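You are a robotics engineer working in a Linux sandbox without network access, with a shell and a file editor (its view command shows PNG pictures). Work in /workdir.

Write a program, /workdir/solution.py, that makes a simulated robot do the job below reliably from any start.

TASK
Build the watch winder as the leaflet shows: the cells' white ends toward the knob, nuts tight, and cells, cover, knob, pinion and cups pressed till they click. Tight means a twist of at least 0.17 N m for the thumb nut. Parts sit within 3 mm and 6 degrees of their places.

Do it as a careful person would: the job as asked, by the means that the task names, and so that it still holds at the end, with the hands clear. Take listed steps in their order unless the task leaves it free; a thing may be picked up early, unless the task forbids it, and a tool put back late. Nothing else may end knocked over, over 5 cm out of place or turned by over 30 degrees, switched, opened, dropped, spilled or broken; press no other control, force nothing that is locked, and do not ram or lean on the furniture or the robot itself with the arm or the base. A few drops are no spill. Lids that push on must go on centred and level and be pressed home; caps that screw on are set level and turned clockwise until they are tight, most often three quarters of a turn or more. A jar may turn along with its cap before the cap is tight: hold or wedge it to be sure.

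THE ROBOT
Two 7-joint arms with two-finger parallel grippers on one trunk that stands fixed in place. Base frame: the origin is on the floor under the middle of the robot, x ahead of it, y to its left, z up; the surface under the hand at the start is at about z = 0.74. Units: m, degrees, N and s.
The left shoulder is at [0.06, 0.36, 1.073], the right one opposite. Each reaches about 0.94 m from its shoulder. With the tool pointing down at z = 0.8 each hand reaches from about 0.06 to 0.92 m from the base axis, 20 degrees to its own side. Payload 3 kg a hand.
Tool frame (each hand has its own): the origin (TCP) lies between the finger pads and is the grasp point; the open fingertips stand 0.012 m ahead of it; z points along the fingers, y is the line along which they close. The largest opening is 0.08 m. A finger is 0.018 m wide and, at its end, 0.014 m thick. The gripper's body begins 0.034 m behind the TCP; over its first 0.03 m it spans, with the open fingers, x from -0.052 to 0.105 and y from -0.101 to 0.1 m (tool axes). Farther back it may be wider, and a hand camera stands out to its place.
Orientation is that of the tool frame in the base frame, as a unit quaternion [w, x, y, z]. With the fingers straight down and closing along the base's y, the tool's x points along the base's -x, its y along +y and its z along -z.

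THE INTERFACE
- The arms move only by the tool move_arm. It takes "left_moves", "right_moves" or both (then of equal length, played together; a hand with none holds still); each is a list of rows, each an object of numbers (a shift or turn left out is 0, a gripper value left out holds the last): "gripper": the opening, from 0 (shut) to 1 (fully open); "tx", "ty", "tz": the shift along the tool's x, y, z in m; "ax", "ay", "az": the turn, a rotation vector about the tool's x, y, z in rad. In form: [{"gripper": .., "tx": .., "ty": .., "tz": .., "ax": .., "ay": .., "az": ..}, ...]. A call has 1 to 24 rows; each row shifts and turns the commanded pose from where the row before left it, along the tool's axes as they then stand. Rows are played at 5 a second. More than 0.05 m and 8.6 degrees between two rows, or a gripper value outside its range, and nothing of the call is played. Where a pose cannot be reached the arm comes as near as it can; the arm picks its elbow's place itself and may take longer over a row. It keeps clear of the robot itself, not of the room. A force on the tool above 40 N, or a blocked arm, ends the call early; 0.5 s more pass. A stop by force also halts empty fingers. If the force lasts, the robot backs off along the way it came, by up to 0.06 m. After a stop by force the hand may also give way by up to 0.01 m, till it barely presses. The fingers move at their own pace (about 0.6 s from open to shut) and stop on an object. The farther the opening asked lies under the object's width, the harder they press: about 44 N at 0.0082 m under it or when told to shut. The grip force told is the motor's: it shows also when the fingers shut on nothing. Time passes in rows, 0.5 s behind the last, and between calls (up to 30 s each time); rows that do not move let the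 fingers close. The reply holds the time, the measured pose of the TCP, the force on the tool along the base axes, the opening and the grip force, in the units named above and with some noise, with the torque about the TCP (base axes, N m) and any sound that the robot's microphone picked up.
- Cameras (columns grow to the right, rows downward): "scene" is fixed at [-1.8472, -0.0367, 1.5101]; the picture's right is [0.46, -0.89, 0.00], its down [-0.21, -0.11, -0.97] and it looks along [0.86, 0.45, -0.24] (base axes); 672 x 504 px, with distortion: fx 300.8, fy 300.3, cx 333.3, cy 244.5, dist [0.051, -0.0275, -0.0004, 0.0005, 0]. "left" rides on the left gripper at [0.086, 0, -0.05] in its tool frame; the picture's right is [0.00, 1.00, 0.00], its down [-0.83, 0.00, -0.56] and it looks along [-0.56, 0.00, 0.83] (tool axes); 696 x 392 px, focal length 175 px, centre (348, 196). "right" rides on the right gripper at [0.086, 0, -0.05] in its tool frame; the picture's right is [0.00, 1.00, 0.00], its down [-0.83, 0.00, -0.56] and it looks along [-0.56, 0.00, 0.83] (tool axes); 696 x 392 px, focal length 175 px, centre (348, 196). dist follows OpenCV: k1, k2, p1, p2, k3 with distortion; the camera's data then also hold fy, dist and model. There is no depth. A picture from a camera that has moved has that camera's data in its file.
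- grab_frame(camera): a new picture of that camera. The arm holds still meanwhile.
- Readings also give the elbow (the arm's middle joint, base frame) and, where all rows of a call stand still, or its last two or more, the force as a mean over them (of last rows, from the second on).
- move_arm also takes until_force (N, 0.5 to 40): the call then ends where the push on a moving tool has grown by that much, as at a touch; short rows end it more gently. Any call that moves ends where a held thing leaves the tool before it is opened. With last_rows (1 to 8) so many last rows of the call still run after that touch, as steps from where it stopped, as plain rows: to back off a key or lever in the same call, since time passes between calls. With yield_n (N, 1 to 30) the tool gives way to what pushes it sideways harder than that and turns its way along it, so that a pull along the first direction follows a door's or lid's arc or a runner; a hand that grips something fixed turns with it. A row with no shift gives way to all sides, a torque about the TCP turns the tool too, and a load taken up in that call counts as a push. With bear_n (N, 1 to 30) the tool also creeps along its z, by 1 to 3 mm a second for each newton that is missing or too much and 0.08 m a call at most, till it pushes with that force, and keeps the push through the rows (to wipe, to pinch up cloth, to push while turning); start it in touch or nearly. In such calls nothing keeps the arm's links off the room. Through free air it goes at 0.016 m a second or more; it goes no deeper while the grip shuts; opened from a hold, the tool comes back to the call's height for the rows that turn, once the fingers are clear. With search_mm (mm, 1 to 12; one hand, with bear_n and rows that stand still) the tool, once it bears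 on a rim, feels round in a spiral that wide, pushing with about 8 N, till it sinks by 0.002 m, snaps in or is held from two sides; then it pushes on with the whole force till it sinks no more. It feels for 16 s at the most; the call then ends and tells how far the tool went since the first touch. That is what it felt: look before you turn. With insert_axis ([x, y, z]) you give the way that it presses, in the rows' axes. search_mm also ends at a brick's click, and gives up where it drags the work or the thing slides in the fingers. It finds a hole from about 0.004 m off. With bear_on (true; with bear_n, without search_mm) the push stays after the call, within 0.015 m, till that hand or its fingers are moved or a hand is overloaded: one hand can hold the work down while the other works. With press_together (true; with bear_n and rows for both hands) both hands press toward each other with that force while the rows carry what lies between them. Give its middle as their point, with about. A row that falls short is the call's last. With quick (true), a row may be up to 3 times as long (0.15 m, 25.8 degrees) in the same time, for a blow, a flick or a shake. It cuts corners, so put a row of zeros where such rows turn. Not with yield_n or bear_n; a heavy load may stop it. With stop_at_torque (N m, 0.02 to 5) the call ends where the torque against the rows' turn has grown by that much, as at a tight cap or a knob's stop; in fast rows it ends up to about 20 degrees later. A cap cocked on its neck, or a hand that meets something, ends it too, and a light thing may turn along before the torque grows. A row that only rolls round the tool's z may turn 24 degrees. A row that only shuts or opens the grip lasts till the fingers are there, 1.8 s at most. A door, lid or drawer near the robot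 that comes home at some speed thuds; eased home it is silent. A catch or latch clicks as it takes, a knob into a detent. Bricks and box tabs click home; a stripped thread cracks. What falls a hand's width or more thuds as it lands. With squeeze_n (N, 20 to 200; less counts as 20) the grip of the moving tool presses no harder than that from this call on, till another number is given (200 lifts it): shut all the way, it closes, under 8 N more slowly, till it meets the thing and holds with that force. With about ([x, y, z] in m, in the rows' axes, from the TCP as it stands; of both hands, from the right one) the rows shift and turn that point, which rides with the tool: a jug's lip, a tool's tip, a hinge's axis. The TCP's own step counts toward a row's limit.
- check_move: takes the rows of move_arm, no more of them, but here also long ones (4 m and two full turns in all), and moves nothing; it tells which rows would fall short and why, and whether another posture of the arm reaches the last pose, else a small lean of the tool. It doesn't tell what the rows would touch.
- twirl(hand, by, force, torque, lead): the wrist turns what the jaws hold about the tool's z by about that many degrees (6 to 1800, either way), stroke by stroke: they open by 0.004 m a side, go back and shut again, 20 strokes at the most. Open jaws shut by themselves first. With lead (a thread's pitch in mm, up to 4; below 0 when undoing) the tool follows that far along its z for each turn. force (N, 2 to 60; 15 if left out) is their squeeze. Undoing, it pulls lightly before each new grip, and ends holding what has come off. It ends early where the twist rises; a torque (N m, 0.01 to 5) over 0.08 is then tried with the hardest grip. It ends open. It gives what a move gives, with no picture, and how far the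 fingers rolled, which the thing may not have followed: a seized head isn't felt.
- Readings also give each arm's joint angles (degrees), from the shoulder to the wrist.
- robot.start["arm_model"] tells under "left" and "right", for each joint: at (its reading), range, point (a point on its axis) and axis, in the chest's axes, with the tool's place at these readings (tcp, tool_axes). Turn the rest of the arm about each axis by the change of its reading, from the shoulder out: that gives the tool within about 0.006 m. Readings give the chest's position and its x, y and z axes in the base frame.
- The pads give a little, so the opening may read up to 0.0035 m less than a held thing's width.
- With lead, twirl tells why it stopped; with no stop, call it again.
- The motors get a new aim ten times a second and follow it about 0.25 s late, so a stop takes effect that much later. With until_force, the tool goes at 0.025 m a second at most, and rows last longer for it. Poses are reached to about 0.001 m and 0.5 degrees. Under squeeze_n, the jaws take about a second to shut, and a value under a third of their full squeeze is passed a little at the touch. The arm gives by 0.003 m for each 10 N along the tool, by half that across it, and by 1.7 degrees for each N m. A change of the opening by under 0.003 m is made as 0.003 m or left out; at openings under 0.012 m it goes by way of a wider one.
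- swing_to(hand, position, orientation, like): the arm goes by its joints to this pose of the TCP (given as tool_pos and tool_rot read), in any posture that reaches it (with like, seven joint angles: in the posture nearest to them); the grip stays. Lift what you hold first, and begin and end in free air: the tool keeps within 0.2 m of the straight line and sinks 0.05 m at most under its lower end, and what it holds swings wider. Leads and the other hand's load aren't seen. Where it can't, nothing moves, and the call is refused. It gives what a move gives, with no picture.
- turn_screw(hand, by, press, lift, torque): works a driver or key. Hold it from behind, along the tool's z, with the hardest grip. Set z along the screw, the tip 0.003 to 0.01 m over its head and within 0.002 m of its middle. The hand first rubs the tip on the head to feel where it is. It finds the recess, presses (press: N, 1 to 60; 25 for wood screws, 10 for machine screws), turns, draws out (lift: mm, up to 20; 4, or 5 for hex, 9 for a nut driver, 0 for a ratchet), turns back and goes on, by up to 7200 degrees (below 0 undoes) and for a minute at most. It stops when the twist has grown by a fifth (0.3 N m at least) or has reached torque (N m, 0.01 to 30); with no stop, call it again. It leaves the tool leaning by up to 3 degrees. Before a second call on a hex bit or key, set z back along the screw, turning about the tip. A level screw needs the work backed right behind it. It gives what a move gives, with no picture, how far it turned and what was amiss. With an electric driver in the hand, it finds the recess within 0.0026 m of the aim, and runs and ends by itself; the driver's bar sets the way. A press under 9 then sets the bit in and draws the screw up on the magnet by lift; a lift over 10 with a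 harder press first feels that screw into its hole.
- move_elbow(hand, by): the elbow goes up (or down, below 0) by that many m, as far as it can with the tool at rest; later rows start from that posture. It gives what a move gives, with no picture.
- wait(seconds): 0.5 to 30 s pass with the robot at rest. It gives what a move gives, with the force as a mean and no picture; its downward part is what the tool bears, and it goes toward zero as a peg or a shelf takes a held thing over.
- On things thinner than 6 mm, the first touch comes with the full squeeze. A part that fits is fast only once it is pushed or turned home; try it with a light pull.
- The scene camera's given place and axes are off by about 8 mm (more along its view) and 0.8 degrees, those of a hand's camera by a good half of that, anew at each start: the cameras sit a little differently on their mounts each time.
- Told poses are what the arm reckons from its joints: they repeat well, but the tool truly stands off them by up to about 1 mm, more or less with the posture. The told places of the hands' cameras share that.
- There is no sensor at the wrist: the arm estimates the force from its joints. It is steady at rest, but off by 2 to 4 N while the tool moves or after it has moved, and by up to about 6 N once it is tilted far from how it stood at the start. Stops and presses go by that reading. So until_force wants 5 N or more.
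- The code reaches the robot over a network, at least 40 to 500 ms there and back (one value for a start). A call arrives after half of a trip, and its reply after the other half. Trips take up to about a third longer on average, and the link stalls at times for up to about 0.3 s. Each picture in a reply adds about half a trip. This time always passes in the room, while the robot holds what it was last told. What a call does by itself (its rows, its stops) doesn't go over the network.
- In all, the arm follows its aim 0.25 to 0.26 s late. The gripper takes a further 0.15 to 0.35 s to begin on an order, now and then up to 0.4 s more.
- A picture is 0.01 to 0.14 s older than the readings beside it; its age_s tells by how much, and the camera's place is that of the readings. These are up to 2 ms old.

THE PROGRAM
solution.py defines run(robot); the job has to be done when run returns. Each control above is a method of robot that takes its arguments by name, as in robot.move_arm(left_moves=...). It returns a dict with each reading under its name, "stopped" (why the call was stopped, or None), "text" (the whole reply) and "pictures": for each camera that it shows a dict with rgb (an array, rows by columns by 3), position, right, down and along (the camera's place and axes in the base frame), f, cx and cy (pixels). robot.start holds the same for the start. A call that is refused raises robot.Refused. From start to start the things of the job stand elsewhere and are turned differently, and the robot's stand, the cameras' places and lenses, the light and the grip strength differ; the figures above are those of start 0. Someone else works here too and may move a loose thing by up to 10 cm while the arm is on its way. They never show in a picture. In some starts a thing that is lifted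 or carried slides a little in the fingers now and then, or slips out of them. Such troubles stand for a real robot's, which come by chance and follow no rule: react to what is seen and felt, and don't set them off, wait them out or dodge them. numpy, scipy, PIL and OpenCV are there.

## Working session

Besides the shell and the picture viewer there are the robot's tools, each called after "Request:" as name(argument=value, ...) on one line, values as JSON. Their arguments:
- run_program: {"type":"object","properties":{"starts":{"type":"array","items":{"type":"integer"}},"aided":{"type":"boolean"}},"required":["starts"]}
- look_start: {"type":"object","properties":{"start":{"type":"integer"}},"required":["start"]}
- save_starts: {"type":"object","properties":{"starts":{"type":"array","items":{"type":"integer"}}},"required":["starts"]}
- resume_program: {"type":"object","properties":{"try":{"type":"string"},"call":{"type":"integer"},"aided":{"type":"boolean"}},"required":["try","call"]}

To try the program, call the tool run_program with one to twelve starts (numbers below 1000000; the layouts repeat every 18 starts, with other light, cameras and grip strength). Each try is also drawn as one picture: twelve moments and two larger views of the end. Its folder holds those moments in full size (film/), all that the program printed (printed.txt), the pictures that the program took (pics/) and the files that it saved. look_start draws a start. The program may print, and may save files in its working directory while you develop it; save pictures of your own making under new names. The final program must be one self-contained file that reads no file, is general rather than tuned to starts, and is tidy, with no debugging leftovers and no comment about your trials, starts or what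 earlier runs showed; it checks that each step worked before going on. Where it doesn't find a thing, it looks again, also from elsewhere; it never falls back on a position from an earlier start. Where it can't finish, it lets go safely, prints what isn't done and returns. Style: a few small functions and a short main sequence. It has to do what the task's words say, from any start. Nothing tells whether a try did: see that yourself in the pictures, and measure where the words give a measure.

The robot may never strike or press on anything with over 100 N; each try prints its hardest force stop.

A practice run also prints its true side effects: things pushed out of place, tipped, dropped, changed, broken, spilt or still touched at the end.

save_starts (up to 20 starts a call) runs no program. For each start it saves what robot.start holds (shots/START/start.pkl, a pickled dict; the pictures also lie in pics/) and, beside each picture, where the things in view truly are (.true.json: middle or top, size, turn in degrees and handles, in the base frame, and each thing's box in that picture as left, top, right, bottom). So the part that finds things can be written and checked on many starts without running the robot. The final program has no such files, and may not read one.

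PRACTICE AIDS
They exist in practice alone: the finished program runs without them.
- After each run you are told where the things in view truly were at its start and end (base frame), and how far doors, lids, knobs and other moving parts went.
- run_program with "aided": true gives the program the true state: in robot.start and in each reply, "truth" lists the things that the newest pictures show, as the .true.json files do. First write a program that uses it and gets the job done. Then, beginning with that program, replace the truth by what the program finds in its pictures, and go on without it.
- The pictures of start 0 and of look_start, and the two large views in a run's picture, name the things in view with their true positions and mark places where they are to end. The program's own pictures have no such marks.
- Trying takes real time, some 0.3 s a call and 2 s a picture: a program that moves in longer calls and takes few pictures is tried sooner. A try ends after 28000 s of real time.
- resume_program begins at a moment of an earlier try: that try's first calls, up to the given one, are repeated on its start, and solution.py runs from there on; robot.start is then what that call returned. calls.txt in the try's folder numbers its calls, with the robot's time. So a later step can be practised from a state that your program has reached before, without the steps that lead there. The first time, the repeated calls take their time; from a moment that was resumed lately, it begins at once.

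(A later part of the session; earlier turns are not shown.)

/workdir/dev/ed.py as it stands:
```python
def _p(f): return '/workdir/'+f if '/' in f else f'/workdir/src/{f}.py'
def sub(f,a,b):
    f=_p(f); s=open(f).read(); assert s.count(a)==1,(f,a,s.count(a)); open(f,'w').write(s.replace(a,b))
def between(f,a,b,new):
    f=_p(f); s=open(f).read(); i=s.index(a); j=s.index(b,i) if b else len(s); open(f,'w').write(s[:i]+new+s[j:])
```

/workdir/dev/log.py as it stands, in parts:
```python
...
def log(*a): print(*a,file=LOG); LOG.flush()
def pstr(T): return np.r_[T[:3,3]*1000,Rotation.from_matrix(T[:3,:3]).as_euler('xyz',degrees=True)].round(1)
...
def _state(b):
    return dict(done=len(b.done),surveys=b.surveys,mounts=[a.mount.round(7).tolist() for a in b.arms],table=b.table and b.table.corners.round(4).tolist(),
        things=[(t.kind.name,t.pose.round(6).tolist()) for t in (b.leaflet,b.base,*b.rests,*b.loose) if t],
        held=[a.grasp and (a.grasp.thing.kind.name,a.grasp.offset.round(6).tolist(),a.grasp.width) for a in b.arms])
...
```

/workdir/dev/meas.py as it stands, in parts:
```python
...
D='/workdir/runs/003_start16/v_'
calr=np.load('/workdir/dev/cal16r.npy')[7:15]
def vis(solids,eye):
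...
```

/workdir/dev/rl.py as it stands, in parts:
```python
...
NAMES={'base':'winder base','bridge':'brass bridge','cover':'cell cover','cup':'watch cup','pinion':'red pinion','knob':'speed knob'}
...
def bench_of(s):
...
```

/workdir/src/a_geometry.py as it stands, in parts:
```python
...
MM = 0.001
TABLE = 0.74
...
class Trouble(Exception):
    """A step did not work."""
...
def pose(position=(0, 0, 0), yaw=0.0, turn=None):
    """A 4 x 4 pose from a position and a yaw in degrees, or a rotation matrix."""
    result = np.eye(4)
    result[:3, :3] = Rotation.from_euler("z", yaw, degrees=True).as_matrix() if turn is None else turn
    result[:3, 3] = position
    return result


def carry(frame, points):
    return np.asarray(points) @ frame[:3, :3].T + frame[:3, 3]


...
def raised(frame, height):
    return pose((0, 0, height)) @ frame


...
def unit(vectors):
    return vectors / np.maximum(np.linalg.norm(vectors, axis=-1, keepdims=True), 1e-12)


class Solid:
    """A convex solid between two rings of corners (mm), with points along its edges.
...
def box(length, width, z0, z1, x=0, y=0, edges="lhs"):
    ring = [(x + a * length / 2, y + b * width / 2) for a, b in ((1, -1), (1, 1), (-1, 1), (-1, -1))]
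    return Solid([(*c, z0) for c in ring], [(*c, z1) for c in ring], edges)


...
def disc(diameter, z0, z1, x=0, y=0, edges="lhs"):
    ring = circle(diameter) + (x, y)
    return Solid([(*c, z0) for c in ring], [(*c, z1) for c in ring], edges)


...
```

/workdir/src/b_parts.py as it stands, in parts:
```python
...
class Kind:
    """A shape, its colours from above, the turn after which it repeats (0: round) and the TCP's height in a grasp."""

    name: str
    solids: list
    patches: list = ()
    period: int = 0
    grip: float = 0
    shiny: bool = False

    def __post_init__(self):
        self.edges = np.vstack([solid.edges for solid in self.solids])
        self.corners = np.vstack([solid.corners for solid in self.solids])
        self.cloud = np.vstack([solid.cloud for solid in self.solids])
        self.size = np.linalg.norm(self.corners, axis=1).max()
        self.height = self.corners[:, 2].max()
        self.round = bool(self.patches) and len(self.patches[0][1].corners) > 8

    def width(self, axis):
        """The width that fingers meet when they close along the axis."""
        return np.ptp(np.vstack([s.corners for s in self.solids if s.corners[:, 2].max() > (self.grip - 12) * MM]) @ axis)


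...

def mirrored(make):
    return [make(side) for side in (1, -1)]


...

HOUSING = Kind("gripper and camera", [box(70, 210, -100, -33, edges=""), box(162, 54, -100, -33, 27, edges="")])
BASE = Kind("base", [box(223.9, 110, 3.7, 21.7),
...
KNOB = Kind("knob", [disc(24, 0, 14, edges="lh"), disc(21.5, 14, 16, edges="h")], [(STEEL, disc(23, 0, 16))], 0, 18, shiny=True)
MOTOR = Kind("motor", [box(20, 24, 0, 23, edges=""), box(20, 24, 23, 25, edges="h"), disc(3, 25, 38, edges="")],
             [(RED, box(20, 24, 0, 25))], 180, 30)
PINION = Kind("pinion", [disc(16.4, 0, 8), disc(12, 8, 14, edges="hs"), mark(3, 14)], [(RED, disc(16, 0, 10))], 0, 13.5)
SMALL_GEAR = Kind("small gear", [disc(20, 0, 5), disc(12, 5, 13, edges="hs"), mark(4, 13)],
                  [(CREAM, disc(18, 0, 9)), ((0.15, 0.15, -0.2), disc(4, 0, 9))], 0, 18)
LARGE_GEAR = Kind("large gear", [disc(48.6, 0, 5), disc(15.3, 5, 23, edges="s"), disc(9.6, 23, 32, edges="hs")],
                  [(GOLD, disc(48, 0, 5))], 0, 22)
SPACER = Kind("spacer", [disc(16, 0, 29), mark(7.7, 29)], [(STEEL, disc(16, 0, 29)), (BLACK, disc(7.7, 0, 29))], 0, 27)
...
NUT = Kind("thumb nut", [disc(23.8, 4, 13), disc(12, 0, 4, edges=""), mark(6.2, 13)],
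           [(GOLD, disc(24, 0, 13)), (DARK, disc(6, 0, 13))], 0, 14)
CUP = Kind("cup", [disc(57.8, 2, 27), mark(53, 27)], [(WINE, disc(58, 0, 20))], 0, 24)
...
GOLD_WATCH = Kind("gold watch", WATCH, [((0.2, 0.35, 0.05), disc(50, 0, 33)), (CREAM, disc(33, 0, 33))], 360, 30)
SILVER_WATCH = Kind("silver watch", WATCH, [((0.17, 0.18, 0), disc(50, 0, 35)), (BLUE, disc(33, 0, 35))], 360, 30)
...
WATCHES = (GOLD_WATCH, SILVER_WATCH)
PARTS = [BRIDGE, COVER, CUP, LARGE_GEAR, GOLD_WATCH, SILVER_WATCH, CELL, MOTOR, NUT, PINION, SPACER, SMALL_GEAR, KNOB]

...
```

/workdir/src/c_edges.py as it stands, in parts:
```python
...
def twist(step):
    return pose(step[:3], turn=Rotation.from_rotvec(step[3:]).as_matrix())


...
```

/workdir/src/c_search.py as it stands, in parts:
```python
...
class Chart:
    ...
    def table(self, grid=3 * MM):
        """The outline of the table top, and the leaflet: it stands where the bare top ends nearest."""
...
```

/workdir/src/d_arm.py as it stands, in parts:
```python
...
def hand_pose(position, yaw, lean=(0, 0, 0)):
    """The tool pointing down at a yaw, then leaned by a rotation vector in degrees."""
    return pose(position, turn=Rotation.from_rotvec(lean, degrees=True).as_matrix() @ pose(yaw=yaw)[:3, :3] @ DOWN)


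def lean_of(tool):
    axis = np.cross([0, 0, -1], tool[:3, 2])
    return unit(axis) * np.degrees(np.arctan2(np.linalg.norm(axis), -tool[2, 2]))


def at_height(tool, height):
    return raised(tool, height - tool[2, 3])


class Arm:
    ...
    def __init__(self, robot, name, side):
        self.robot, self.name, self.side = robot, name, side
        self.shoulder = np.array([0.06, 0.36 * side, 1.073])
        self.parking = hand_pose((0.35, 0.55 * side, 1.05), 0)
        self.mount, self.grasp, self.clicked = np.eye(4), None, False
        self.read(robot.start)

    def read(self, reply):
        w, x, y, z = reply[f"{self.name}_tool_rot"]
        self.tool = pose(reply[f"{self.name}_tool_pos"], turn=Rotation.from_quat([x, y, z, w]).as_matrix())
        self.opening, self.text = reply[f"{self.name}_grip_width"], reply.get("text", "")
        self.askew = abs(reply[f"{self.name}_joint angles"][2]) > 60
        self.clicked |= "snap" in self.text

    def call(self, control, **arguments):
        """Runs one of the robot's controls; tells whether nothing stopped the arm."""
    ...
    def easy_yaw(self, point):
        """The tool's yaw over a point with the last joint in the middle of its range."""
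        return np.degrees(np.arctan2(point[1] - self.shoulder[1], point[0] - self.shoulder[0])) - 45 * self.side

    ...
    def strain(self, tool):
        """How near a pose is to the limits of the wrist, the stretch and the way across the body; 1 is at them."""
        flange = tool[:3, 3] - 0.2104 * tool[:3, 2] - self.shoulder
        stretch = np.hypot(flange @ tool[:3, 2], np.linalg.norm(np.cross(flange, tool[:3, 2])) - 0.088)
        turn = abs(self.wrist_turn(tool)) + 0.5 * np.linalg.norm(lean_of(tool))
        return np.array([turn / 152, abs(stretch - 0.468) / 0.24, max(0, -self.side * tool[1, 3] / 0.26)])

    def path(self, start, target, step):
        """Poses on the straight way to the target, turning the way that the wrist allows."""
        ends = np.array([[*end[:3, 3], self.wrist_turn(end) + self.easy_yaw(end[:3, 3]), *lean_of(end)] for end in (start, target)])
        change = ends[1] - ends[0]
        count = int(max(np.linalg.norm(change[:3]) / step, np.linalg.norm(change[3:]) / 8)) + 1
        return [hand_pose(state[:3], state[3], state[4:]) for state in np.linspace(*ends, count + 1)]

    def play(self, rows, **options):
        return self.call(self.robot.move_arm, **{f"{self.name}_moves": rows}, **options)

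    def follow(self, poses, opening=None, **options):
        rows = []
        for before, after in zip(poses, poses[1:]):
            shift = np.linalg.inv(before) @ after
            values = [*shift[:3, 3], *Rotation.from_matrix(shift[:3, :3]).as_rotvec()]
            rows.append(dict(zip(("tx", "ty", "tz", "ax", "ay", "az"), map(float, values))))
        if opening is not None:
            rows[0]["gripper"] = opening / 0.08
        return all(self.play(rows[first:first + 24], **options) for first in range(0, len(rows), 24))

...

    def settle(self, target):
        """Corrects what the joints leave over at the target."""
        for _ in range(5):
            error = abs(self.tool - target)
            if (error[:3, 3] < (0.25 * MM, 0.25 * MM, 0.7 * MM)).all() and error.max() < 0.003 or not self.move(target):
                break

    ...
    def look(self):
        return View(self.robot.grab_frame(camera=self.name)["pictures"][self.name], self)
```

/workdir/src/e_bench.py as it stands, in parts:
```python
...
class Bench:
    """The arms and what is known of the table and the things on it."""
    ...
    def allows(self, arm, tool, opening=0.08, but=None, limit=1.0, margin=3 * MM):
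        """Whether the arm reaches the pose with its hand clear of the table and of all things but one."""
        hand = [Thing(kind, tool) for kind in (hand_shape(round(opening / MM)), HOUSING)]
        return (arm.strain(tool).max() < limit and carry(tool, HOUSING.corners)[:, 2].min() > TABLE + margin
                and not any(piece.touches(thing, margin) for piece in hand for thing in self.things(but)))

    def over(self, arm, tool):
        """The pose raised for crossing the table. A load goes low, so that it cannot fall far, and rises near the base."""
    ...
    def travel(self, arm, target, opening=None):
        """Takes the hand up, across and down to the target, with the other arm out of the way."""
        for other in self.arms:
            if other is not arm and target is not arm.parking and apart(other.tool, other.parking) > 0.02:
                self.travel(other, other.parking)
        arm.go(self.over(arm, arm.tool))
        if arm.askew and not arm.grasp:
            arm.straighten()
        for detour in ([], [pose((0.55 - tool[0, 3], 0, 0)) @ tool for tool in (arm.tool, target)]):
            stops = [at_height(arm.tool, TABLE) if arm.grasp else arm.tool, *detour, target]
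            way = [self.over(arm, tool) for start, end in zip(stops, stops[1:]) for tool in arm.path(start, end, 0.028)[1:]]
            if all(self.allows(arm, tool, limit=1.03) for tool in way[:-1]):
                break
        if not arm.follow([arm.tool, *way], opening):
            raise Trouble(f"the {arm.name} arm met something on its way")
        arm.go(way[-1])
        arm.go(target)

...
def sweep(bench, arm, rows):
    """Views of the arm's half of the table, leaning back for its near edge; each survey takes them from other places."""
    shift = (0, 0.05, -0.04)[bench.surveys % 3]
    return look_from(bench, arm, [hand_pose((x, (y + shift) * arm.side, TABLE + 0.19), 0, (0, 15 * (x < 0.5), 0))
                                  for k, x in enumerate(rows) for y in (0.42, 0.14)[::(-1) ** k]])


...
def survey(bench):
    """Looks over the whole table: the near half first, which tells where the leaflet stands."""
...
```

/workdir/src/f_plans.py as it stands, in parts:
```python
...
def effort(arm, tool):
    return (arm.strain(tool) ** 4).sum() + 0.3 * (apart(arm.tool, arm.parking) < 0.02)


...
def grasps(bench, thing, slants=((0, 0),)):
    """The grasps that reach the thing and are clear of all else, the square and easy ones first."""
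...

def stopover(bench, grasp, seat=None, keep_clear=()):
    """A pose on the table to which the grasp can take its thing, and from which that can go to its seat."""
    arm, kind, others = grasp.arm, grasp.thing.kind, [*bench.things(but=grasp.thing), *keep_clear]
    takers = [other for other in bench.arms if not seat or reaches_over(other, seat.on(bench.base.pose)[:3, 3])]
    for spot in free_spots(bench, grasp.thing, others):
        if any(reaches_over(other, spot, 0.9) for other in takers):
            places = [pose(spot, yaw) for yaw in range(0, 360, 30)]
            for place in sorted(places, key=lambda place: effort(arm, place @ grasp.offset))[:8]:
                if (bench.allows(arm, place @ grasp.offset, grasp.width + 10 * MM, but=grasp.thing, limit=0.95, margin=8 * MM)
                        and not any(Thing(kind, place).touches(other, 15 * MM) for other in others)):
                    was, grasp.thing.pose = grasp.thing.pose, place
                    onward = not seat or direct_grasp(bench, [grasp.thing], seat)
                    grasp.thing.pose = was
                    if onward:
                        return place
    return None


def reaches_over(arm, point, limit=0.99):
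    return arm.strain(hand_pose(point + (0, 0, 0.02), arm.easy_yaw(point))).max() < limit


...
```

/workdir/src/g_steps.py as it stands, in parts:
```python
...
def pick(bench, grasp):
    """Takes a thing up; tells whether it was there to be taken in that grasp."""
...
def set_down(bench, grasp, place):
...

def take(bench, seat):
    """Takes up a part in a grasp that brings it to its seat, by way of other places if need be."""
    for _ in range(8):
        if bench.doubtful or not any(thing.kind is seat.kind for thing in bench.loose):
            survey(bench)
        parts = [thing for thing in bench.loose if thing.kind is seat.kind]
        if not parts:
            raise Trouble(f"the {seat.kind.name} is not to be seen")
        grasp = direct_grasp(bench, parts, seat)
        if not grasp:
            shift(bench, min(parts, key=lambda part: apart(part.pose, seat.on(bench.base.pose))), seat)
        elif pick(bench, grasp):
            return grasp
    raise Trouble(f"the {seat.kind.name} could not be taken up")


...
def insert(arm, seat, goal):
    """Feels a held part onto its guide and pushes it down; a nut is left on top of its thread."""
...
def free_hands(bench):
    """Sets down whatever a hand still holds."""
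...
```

```bash
cd /workdir
cat > /tmp/e.py <<'E'
import sys; sys.path.insert(0,'/workdir/dev')
from ed import *
between('d_arm','    def follow(self','    def settle(self','''    def follow(self, stops, step=0.04, opening=None, **options):
        poses, rows = [self.tool], []
        for stop in stops:
            poses += self.path(poses[-1], stop, step)[1:]
        for before, after in zip(poses, poses[1:]):
            shift = np.linalg.inv(before) @ after
            values = [*shift[:3, 3], *Rotation.from_matrix(shift[:3, :3]).as_rotvec()]
            rows.append(dict(zip(("tx", "ty", "tz", "ax", "ay", "az"), map(float, values))))
        if opening is not None:
            rows[0]["gripper"] = opening / 0.08
        return all(self.play(rows[first:first + 24], **options) for first in range(0, len(rows), 24))

    def move(self, target, step=0.04, **options):
        return self.follow([target], step, **options)

    def is_at(self, target, slack):
        return abs(self.tool - target)[:3, 3].max() < slack and abs(self.tool - target).max() < 0.05

    def go(self, target, step=0.04):
        """A move through free air, which has to arrive."""
        if not (self.is_at(target, 3 * MM) or self.move(target, step) and self.is_at(target, 8 * MM)):
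            self.stuck = True
            raise Trouble(f"the {self.name} arm did not get where it was sent")

    def straighten(self):
        """Brings elbow and wrist back to their usual posture, at a place where the tool hardly has to swing for it."""
        ready, self.stuck = hand_pose(self.shoulder + (0.545, 0, 0), 0), False
        self.move(at_height(self.tool, max(self.tool[2, 3], TABLE + 0.2)))
        self.move(ready)
        self.call(self.robot.move_elbow, hand=self.name, by=0.3)
        self.call(self.robot.swing_to, hand=self.name, position=ready[:3, 3].tolist(), orientation=[0, 0, 1, 0], like=[0, 0, 0, 118, 0, 62, 0])

''')
sub('d_arm','''self.mount, self.grasp, self.clicked = np.eye(4), None, False''','''self.mount, self.grasp, self.clicked, self.stuck = np.eye(4), None, False, False''')
sub('d_arm','''self.askew = abs(reply[f"{self.name}_joint angles"][2]) > 60''','''self.askew = abs(reply[f"{self.name}_joint angles"][2]) > 60 or abs(reply[f"{self.name}_joint angles"][4]) > 120''')
sub('d_arm','''        """How near a pose is to the limits of the wrist, the stretch and the way across the body; 1 is at them."""''','''        """How near a pose is to the limits of the wrist's turn and bend, the stretch and the way across the body; 1 is at them."""''')
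sub('d_arm','''        return np.array([turn / 152, abs(stretch - 0.468) / 0.24, max(0, -self.side * tool[1, 3] / 0.26)])''','''        inward = unit((self.shoulder - tool[:3, 3])[:2]) @ tool[:2, 2]
        return np.maximum([turn / 152, inward / 0.38, abs(stretch - 0.468) / 0.24, -self.side * tool[1, 3] / 0.26], 0)''')
between('e_bench','''        arm.go(self.over(arm, arm.tool))
''','''        for detour''','''        if arm.stuck or arm.askew and not arm.grasp:
            arm.straighten()
        arm.go(self.over(arm, arm.tool))
''')
sub('e_bench','''arm.follow([arm.tool, *way], opening)''','''arm.follow(way, 0.048, opening)''')
sub('e_bench','''arm.path(start, end, 0.028)[1:]]''','''arm.path(start, end, 0.04)[1:]]''')
sub('b_parts','''HOUSING = Kind("gripper and camera", [box(70, 210, -100, -33, edges=""), box(162, 54, -100, -33, 27, edges="")])''',
'''CAMERA_PROFILE = (-53, -100), (-53, -46), (-43, -33), (72, -33), (104, -55), (107, -100)
HOUSING = Kind("gripper and camera", [box(70, 210, -100, -33, edges=""),
                                      Solid(*[[(x, y, z) for x, z in CAMERA_PROFILE] for y in (-27, 27)], edges="")])''')
sub('b_parts','''    shiny: bool = False

    def __post_init__(self):
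''','''    shiny: bool = False
    tilt: float = 0

    def __post_init__(self):
        self.upright, self.postures = self, [self]
''')
sub('b_parts','''def mirrored(make):''','''def add_toppled(kind, *tilts, yaw=0):
    """Adds the ways in which a kind lies after tipping about x, each with its origin under its widest part."""
    for tilt in tilts:
        turn = pose(turn=Rotation.from_euler("zx", (yaw, tilt), degrees=True).as_matrix())
        waist = carry(turn, (0, 0, kind.solids[0].corners[-1, 2] - 2 * MM))
        turn[:3, 3] = 0, -waist[1], -carry(turn, kind.corners)[:, 2].min()
        solids = [Solid(*np.split(carry(turn, solid.corners) / MM, 2)) for solid in kind.solids]
        corners = carry(turn, kind.corners) / MM
        (length, width, height), middle = np.ptp(corners, axis=0), corners.mean(0)[1]
        patch = disc(length, 0, height / 2) if tilt == 180 else box(length, width, 0, height / 2, 0, middle)
        lying = Kind(kind.name, solids, [(kind.patches[0][0], patch)], 360 * (tilt < 180), max(13, (waist[2] + turn[2, 3]) / MM), kind.shiny, tilt)
        lying.upright = kind
        kind.postures.append(lying)


def mirrored(make):''')
sub('b_parts','''PARTS = [''','''for part, tilts in ((KNOB, (90, 180)), (MOTOR, (90,)), (PINION, (90, 110, 180)), (SMALL_GEAR, (90, 112, 180)), (LARGE_GEAR, (123,)),
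                    (SPACER, (90,)), (NUT, (90, 180)), (CUP, (90, 180)), (GOLD_WATCH, (90,)), (SILVER_WATCH, (90,))):
    add_toppled(part, *tilts)
add_toppled(MOTOR, 90, yaw=90)
PARTS = [''')
sub('f_plans','''def stopover(bench, grasp, seat=None, keep_clear=()):''','''def stopover(bench, grasp, seat=None, keep_clear=(), tipped=np.eye(4)):''')
sub('f_plans','''places = [pose(spot, yaw) for yaw in range(0, 360, 30)]''','''places = [pose(spot, yaw) @ tipped for yaw in range(0, 360, 30)]''')
sub('f_plans','''def reaches_over(''','''def turnover(bench, thing):
    """A grasp that leans toward a toppled thing's top, and a place at which the hand leans the other way and so stands it up."""
    choices = []
    for grasp in grasps(bench, thing, [(0, lean) for lean in (-33, 48, -20, 35, -10, 20, 0)]):
        if abs(grasp.offset[0, 1]) > 0.99 and grasp.offset[1, 2] > -0.01:
            choices.append((np.degrees(np.arcsin(grasp.offset[1, 2])) + (48 if grasp.offset[1, 0] < 0 else 33), grasp))
    for turn, grasp in sorted(choices, key=lambda choice: -choice[0]):
        tipped = twist((0, 0, 0, -np.radians(turn), 0, 0))
        lowest = min(carry(tipped, thing.kind.corners)[:, 2].min(), (tipped @ grasp.offset)[2, 3] - 20 * MM)
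        place = stopover(bench, grasp, tipped=raised(tipped, -lowest))
        if place is not None:
            return grasp, place
    return None, None


def reaches_over(''')
sub('g_steps','''def take(bench, seat):''','''def stand_up(bench, thing):
    """Turns a toppled thing back by up to a right angle; the next look at it tells how it has come to lie."""
    grasp, place = turnover(bench, thing)
    if not grasp:
        shift(bench, thing)
    elif pick(bench, grasp):
        set_down(bench, grasp, place)
        thing.kind, thing.pose = thing.kind.upright, at_height(pose(carry(place, thing.kind.corners.mean(0))), TABLE)


def take(bench, seat):''')
E
python3 /tmp/e.py
cat > dev/x4.py <<'E'

def shoot(bench,thing,kind):
    arm=min(bench.arms,key=lambda a:effort(a,hand_pose(thing.place,a.easy_yaw(thing.place)))); place=thing.place.copy(); t=None
    for k,(h,dy) in enumerate(((0.15,0),(0.075,0),(0.075,80),(0.075,-80))):
        tool=hand_pose(place+(0,0,h),arm.easy_yaw(place)+dy)
        if bench.allows(arm,tool):
            bench.travel(arm,tool,opening=0.05); v=arm.look()
            c=[t for t in v.truth if t['name']==NAMES.get(kind.name,kind.name) and np.linalg.norm(np.array(t['centre'][:2])-place[:2])<0.1]
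            if c:
                t=min(c,key=lambda t:np.linalg.norm(np.array(t['centre'][:2])-place[:2])); place[:2]=t['centre'][:2]; thing.pose=pose(place)
            log('DOWN',kind.name,'|',v.n,'|',place.tolist(),'|',c and t)
    print(kind.name,t and (t['tilt'],t['foot_top_z']))
def topple(bench,kind,twice):
    for thing in [t for t in bench.loose if t.kind is kind and not getattr(t,'down',0)]:
        keep=kind.postures[:]; add_toppled(kind,0); fake=kind.postures.pop(); fake.solids,fake.edges,fake.patches=kind.solids,kind.edges,kind.patches; fake.round=kind.round; fake.grip=min(kind.grip,max(13,fake.grip)); fake.period=kind.period
        thing.kind=fake
        if kind.round: thing.pose=pose(thing.place,180*(thing.place[1]<0))
        grasp,place=turnover(bench,thing)
        if grasp and pick(bench,grasp): break
        thing.kind=kind
    else: print(kind.name,'no plan'); return
    set_down(bench,grasp,place); thing.kind=kind; thing.down=1
    thing.pose=at_height(pose(carry(place,kind.corners.mean(0))),TABLE)
    shoot(bench,thing,kind)
def run(robot):
    bench=Bench(robot); survey(bench); seed=int(robot.start['left_tool_pos'][0]*1e4)
    for kind in [KNOB,MOTOR,PINION,SMALL_GEAR,LARGE_GEAR,SPACER,NUT,CUP,WATCHES[seed%2],SMALL_GEAR,NUT]:
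        try: free_hands(bench); topple(bench,kind,False)
        except Trouble as e: print(kind.name,e)
    log('FINAL')
    try:
        for arm in bench.arms: sweep(bench,arm,(0.4,0.58,0.71))
    except Trouble as e: print(e)
    log('ENDSTATE',repr((DEV['n'],_state(bench))))
E
cd dev; cat > o7.py <<'E'
from rl import *
for k in PARTS:
    for v in k.postures[1:]: print(k.name,v.tilt,'grip %.1f h %.1f'%(v.grip,v.height*1000),v.round,v.period,np.ptp(v.corners,axis=0)*1000)
for run in ('025_start3','025_start9','025_start12'):
    n,s=eval(open(f'/workdir/runs/{run}/states.txt').readline()); b=bench_of(s); rng=np.random.default_rng(0)
    for t in b.loose:
        if len(t.kind.postures)>1:
            k,p=t.kind,t.pose; t.kind=k.postures[1]; t.pose=pose(t.place,rng.uniform(0,360)); t0=time.time()
            g,pl=turnover(b,t); print(k.name,(t.place[:2]*1000).round(),g and (g.arm.name,round(np.linalg.norm(lean_of(g.tool))),round(np.linalg.norm(lean_of(pl@g.offset))),pstr(pl).round()),'%.1fs'%(time.time()-t0))
            t.kind,t.pose=k,p
E
python3 o7.py
```

```text
cup 90 grip 28.9 h 57.8 False 360 [57.8 25.  57.8]
cup 180 grip 13.0 h 25.0 True 0 [57.8 57.8 25. ]
large gear 123 grip 21.5 h 43.5 False 360 [48.6  42.69 43.48]
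gold watch 90 grip 25.9 h 51.7 False 360 [51.7 37.  51.7]
silver watch 90 grip 25.9 h 51.7 False 360 [51.7 37.  51.7]
motor 90 grip 13.0 h 24.0 False 360 [20. 38. 24.]
motor 90 grip 13.0 h 20.0 False 360 [24. 38. 20.]
thumb nut 90 grip 13.0 h 23.8 False 360 [23.8 13.  23.8]
thumb nut 180 grip 13.0 h 13.0 True 0 [23.8 23.8 13. ]
pinion 90 grip 13.0 h 16.4 False 360 [16.4 14.  16.4]
pinion 110 grip 13.0 h 18.1 False 360 [16.4  18.01 18.15]
pinion 180 grip 13.0 h 14.0 True 0 [16.4 16.4 14. ]
spacer 90 grip 13.0 h 16.0 False 360 [16. 29. 16.]
small gear 90 grip 13.0 h 20.0 False 360 [20. 13. 20.]
small gear 112 grip 13.0 h 20.4 False 360 [20.   18.05 20.42]
small gear 180 grip 13.0 h 13.0 True 0 [20. 20. 13.]
knob 90 grip 13.0 h 24.0 False 360 [24. 16. 24.]
knob 180 grip 13.0 h 16.0 True 0 [24. 24. 16.]
cup [ 449. -481.] ('right', 33, 48, array([ 450., -475.,  763.,  -81.,    0.,  -30.])) 0.1s
cup [ 630. -118.] ('right', 20, 48, array([ 630., -115.,  761.,  -68.,    0.,   30.])) 0.1s
large gear [515.  31.] ('right', 20, 48, array([ 525.,   35.,  754.,  -68.,    0., -120.])) 0.1s
large gear [391. 174.] ('right', 20, 48, array([390., 185., 754., -68.,   0.,  90.])) 0.1s
gold watch [ 521. -577.] ('right', 33, 48, array([ 615., -550.,  761.,  -81.,    0.,  -30.])) 0.1s
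silver watch [ 763. -460.] ('right', 33, 48, array([ 765., -460.,  761.,  -81.,    0.,   60.])) 0.0s
motor [319. -13.] ('left', 33, 48, array([510., 170., 761., -81.,   0., 120.])) 0.2s
thumb nut [ 548. -502.] ('right', 10, 48, array([ 555., -490.,  752.,  -58.,    0.,  -30.])) 0.1s
thumb nut [ 523. -370.] ('right', 0, 48, array([ 435., -370.,  751.,  -48.,    0.,   60.])) 0.2s
pinion [589. 120.] ('left', 48, 33, array([585., 125., 758., -81.,   0., -60.])) 0.1s
spacer [451.  48.] ('right', 20, 48, array([480., 125., 765., -68.,   0.,  30.])) 0.1s
spacer [583. 187.] ('right', 20, 48, array([570., 200., 765., -68.,   0.,  90.])) 0.1s
small gear [465. 234.] ('left', 35, 33, array([465., 230., 754., -68.,   0., -30.])) 0.1s
small gear [552. -88.] ('right', 20, 48, array([ 555., -100.,  754.,  -68.,    0.,   30.])) 0.1s
knob [ 596. -383.] ('right', 10, 48, array([ 600., -445.,  752.,  -58.,    0.,  -30.])) 0.1s
cup [ 459. -263.] ('right', 48, 33, array([ 465., -265.,  763.,  -81.,    0.,   90.])) 0.1s
cup [ 468. -376.] ('right', 10, 48, array([ 480., -400.,  760.,  -58.,    0.,    0.])) 0.1s
large gear [592. 149.] ('right', 33, 48, array([645., 170., 756., -81.,   0.,  60.])) 0.2s
large gear [664.  58.] None 0.0s
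gold watch [ 456. -490.] ('right', 33, 48, array([ 450., -490.,  761.,  -81.,    0.,  180.])) 0.1s
silver watch [ 557. -461.] ('right', 33, 48, array([ 555., -475.,  761.,  -81.,    0.,  180.])) 0.1s
motor [524. 182.] ('left', 20, 48, array([510., 200., 759., -68.,   0., 150.])) 0.1s
thumb nut [ 514. -176.] ('right', 20, 48, array([ 495., -175.,  754.,  -68.,    0.,   60.])) 0.1s
thumb nut [ 345. -525.] ('right', 33, 48, array([ 345., -505.,  758.,  -81.,    0.,    0.])) 0.1s
pinion [501. -79.] ('right', 20, 48, array([495., -85., 754., -68.,   0.,  90.])) 0.1s
spacer [583. 278.] ('left', 33, 48, array([585., 275., 767., -81.,   0., 180.])) 0.1s
spacer [563.  24.] ('right', 20, 48, array([540.,  35., 765., -68.,   0.,  60.])) 0.1s
small gear [341.  70.] ('right', 20, 48, array([495., -10., 754., -68.,   0.,  90.])) 0.2s
small gear [598. -27.] ('left', 0, 33, array([525., -25., 749., -33.,   0., 120.])) 0.1s
knob [ 556. -366.] ('right', 10, 48, array([ 630., -415.,  752.,  -58.,    0.,    0.])) 0.1s
cup [ 591. -286.] ('right', 35, 33, array([ 600., -280.,  761.,  -68.,    0., -180.])) 0.1s
cup [ 523. -389.] ('right', 10, 48, array([ 540., -475.,  760.,  -58.,    0.,  -30.])) 0.1s
large gear [796. 405.] ('left', 35, 33, array([795., 410., 754., -68.,   0.,  60.])) 0.0s
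large gear [851. 223.] None 0.0s
gold watch [ 488. -256.] ('right', 33, 48, array([ 540., -490.,  761.,  -81.,    0.,  180.])) 0.1s
silver watch [ 692. -319.] ('right', 33, 48, array([ 690., -310.,  761.,  -81.,    0., -150.])) 0.1s
motor [827. -29.] None 0.0s
thumb nut [ 792. -416.] ('right', 33, 48, array([ 795., -430.,  758.,  -81.,    0.,   30.])) 0.1s
thumb nut [ 588. -407.] None 0.0s
pinion [489.  93.] ('left', 35, 33, array([690.,  95., 754., -68.,   0., -60.])) 0.1s
spacer [640. 440.] ('left', 33, 48, array([645., 440., 767., -81.,   0., 180.])) 0.0s
spacer [599. 351.] ('left', 10, 48, array([675., 365., 763., -58.,   0., 150.])) 0.1s
small gear [720. 260.] ('left', 20, 48, array([720., 260., 754., -68.,   0., -30.])) 0.1s
small gear [552.  34.] ('right', 20, 48, array([495., 245., 754., -68.,   0.,  90.])) 0.2s
knob [ 701. -511.] ('right', 33, 48, array([ 705., -505.,  758.,  -81.,    0.,    0.])) 0.1s
```

```bash
cd /workdir && ls -la . src dev && wc -l src/*
```

```text
.:
total 136
drwxr-xr-x  8 agent agent  4096 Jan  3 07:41 .
drwxr-xr-x 22 root  root   4096 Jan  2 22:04 ..
drwxr-xr-x  2 agent agent  4096 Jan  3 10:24 dev
drwxr-xr-x  2 agent agent  4096 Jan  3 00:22 pics
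drwxr-xr-x 58 agent agent  4096 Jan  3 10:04 runs
drwxr-xr-x 20 agent agent  4096 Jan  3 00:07 shots
-rw-r--r--  1 agent agent 69100 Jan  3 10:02 solution.py
drwxr-xr-x  2 agent agent  4096 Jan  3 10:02 src
drwxr-xr-x  3 agent agent  4096 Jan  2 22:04 start0
-rw-r--r--  1 agent agent   511 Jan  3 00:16 tools_truth.py
-rw-r--r--  1 agent agent 22927 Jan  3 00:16 truth_all.txt

dev:
total 464
drwxr-xr-x 2 agent agent   4096 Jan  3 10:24 .
drwxr-xr-x 8 agent agent   4096 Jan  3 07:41 ..
-rwxr-xr-x 1 agent agent    205 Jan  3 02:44 build.sh
-rw-r--r-- 1 agent agent   1339 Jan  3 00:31 cal1.py
-rw-r--r-- 1 agent agent    256 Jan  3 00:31 cal16r.npy
-rw-r--r-- 1 agent agent   1262 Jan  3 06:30 cal2.py
-rw-r--r-- 1 agent agent 131584 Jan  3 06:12 col.pkl
-rw-r--r-- 1 agent agent   3024 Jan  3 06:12 col.py
-rw-r--r-- 1 agent agent   1821 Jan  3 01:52 dl.py
-rw-r--r-- 1 agent agent    329 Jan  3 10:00 ed.py
-rw-r--r-- 1 agent agent   3121 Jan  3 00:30 efit.py
-rw-r--r-- 1 agent agent   2768 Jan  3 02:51 fd.py
-rw-r--r-- 1 agent agent   4082 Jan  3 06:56 lay_0.pkl
-rw-r--r-- 1 agent agent   4082 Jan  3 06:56 lay_1.pkl
-rw-r--r-- 1 agent agent   4082 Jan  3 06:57 lay_10.pkl
-rw-r--r-- 1 agent agent   4082 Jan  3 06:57 lay_11.pkl
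-rw-r--r-- 1 agent agent   4082 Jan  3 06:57 lay_13.pkl
-rw-r--r-- 1 agent agent   4082 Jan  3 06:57 lay_14.pkl
-rw-r--r-- 1 agent agent   4082 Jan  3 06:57 lay_17.pkl
-rw-r--r-- 1 agent agent   4082 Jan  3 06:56 lay_2.pkl
-rw-r--r-- 1 agent agent   4082 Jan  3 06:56 lay_3.pkl
-rw-r--r-- 1 agent agent   4082 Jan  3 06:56 lay_4.pkl
-rw-r--r-- 1 agent agent   4082 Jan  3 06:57 lay_5.pkl
-rw-r--r-- 1 agent agent   4082 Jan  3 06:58 lay_7.pkl
-rw-r--r-- 1 agent agent   6695 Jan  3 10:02 log.py
-rw-r--r-- 1 agent agent    992 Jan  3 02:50 m2.py
-rw-r--r-- 1 agent agent   1017 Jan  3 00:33 maps.py
-rw-r--r-- 1 agent agent   3030 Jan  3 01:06 meas.py
-rw-r--r-- 1 agent agent   4254 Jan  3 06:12 mounts.pkl
-rw-r--r-- 1 agent agent    397 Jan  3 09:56 o1.py
-rw-r--r-- 1 agent agent    625 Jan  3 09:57 o2.py
-rw-r--r-- 1 agent agent    925 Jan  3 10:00 o3.py
-rw-r--r-- 1 agent agent    523 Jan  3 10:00 o4.py
-rw-r--r-- 1 agent agent    935 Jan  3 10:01 o5.py
-rw-r--r-- 1 agent agent   1013 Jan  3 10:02 o6.py
-rw-r--r-- 1 agent agent    749 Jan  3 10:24 o7.py
-rw-r--r-- 1 agent agent  60459 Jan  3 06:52 p.out
-rw-r--r-- 1 agent agent   2017 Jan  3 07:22 p1.py
-rw-r--r-- 1 agent agent    785 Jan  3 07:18 plot.py
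-rw-r--r-- 1 agent agent    653 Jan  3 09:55 post.py
-rw-r--r-- 1 agent agent    689 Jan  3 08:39 q1.py
-rw-r--r-- 1 agent agent   1174 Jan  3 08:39 q2.py
-rw-r--r-- 1 agent agent    980 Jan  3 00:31 r1.py
-rw-r--r-- 1 agent agent   2107 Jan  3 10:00 rl.py
-rw-r--r-- 1 agent agent    322 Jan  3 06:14 s1.py
-rw-r--r-- 1 agent agent   1109 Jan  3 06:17 s2.py
-rw-r--r-- 1 agent agent   2346 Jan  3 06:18 s3.py
-rw-r--r-- 1 agent agent    923 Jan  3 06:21 s4.py
-rw-r--r-- 1 agent agent   2250 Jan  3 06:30 s5.py
-rw-r--r-- 1 agent agent   2452 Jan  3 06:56 s6.py
-rw-r--r-- 1 agent agent    837 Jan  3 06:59 s7.py
-rw-r--r-- 1 agent agent    929 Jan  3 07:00 s8.py
-rw-r--r-- 1 agent agent    741 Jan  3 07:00 s9.py
-rwxr-xr-x 1 agent agent    401 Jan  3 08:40 sm.sh
-rw-r--r-- 1 agent agent    543 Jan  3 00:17 t1.py
-rw-r--r-- 1 agent agent   1807 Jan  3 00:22 t2.py
-rw-r--r-- 1 agent agent   2416 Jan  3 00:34 t3.py
-rw-r--r-- 1 agent agent    898 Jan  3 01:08 t4.py
-rw-r--r-- 1 agent agent   1164 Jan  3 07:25 t_stock.py
-rw-r--r-- 1 agent agent   1443 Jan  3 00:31 tri.py
-rw-r--r-- 1 agent agent    141 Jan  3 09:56 v.py
-rw-r--r-- 1 agent agent   6527 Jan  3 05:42 x0.py
-rw-r--r-- 1 agent agent    849 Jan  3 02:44 x1.py
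-rw-r--r-- 1 agent agent   1720 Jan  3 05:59 x2.py
-rw-r--r-- 1 agent agent    942 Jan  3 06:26 x3.py
-rw-r--r-- 1 agent agent   2085 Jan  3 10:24 x4.py
-rw-r--r-- 1 agent agent   2341 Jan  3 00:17 xlib.py

src:
total 88
drwxr-xr-x 2 agent agent  4096 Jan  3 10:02 .
drwxr-xr-x 8 agent agent  4096 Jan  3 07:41 ..
-rw-r--r-- 1 agent agent  4391 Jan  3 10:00 a_geometry.py
-rw-r--r-- 1 agent agent  9209 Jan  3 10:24 b_parts.py
-rw-r--r-- 1 agent agent  6105 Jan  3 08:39 c_edges.py
-rw-r--r-- 1 agent agent  7608 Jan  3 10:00 c_search.py
-rw-r--r-- 1 agent agent  6594 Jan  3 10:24 d_arm.py
-rw-r--r-- 1 agent agent  8362 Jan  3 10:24 e_bench.py
-rw-r--r-- 1 agent agent  8416 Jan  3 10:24 f_plans.py
-rw-r--r-- 1 agent agent 11285 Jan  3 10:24 g_steps.py
  119 src/a_geometry.py
  164 src/b_parts.py
  117 src/c_edges.py
  118 src/c_search.py
  136 src/d_arm.py
  161 src/e_bench.py
  151 src/f_plans.py
  276 src/g_steps.py
 1242 total
```

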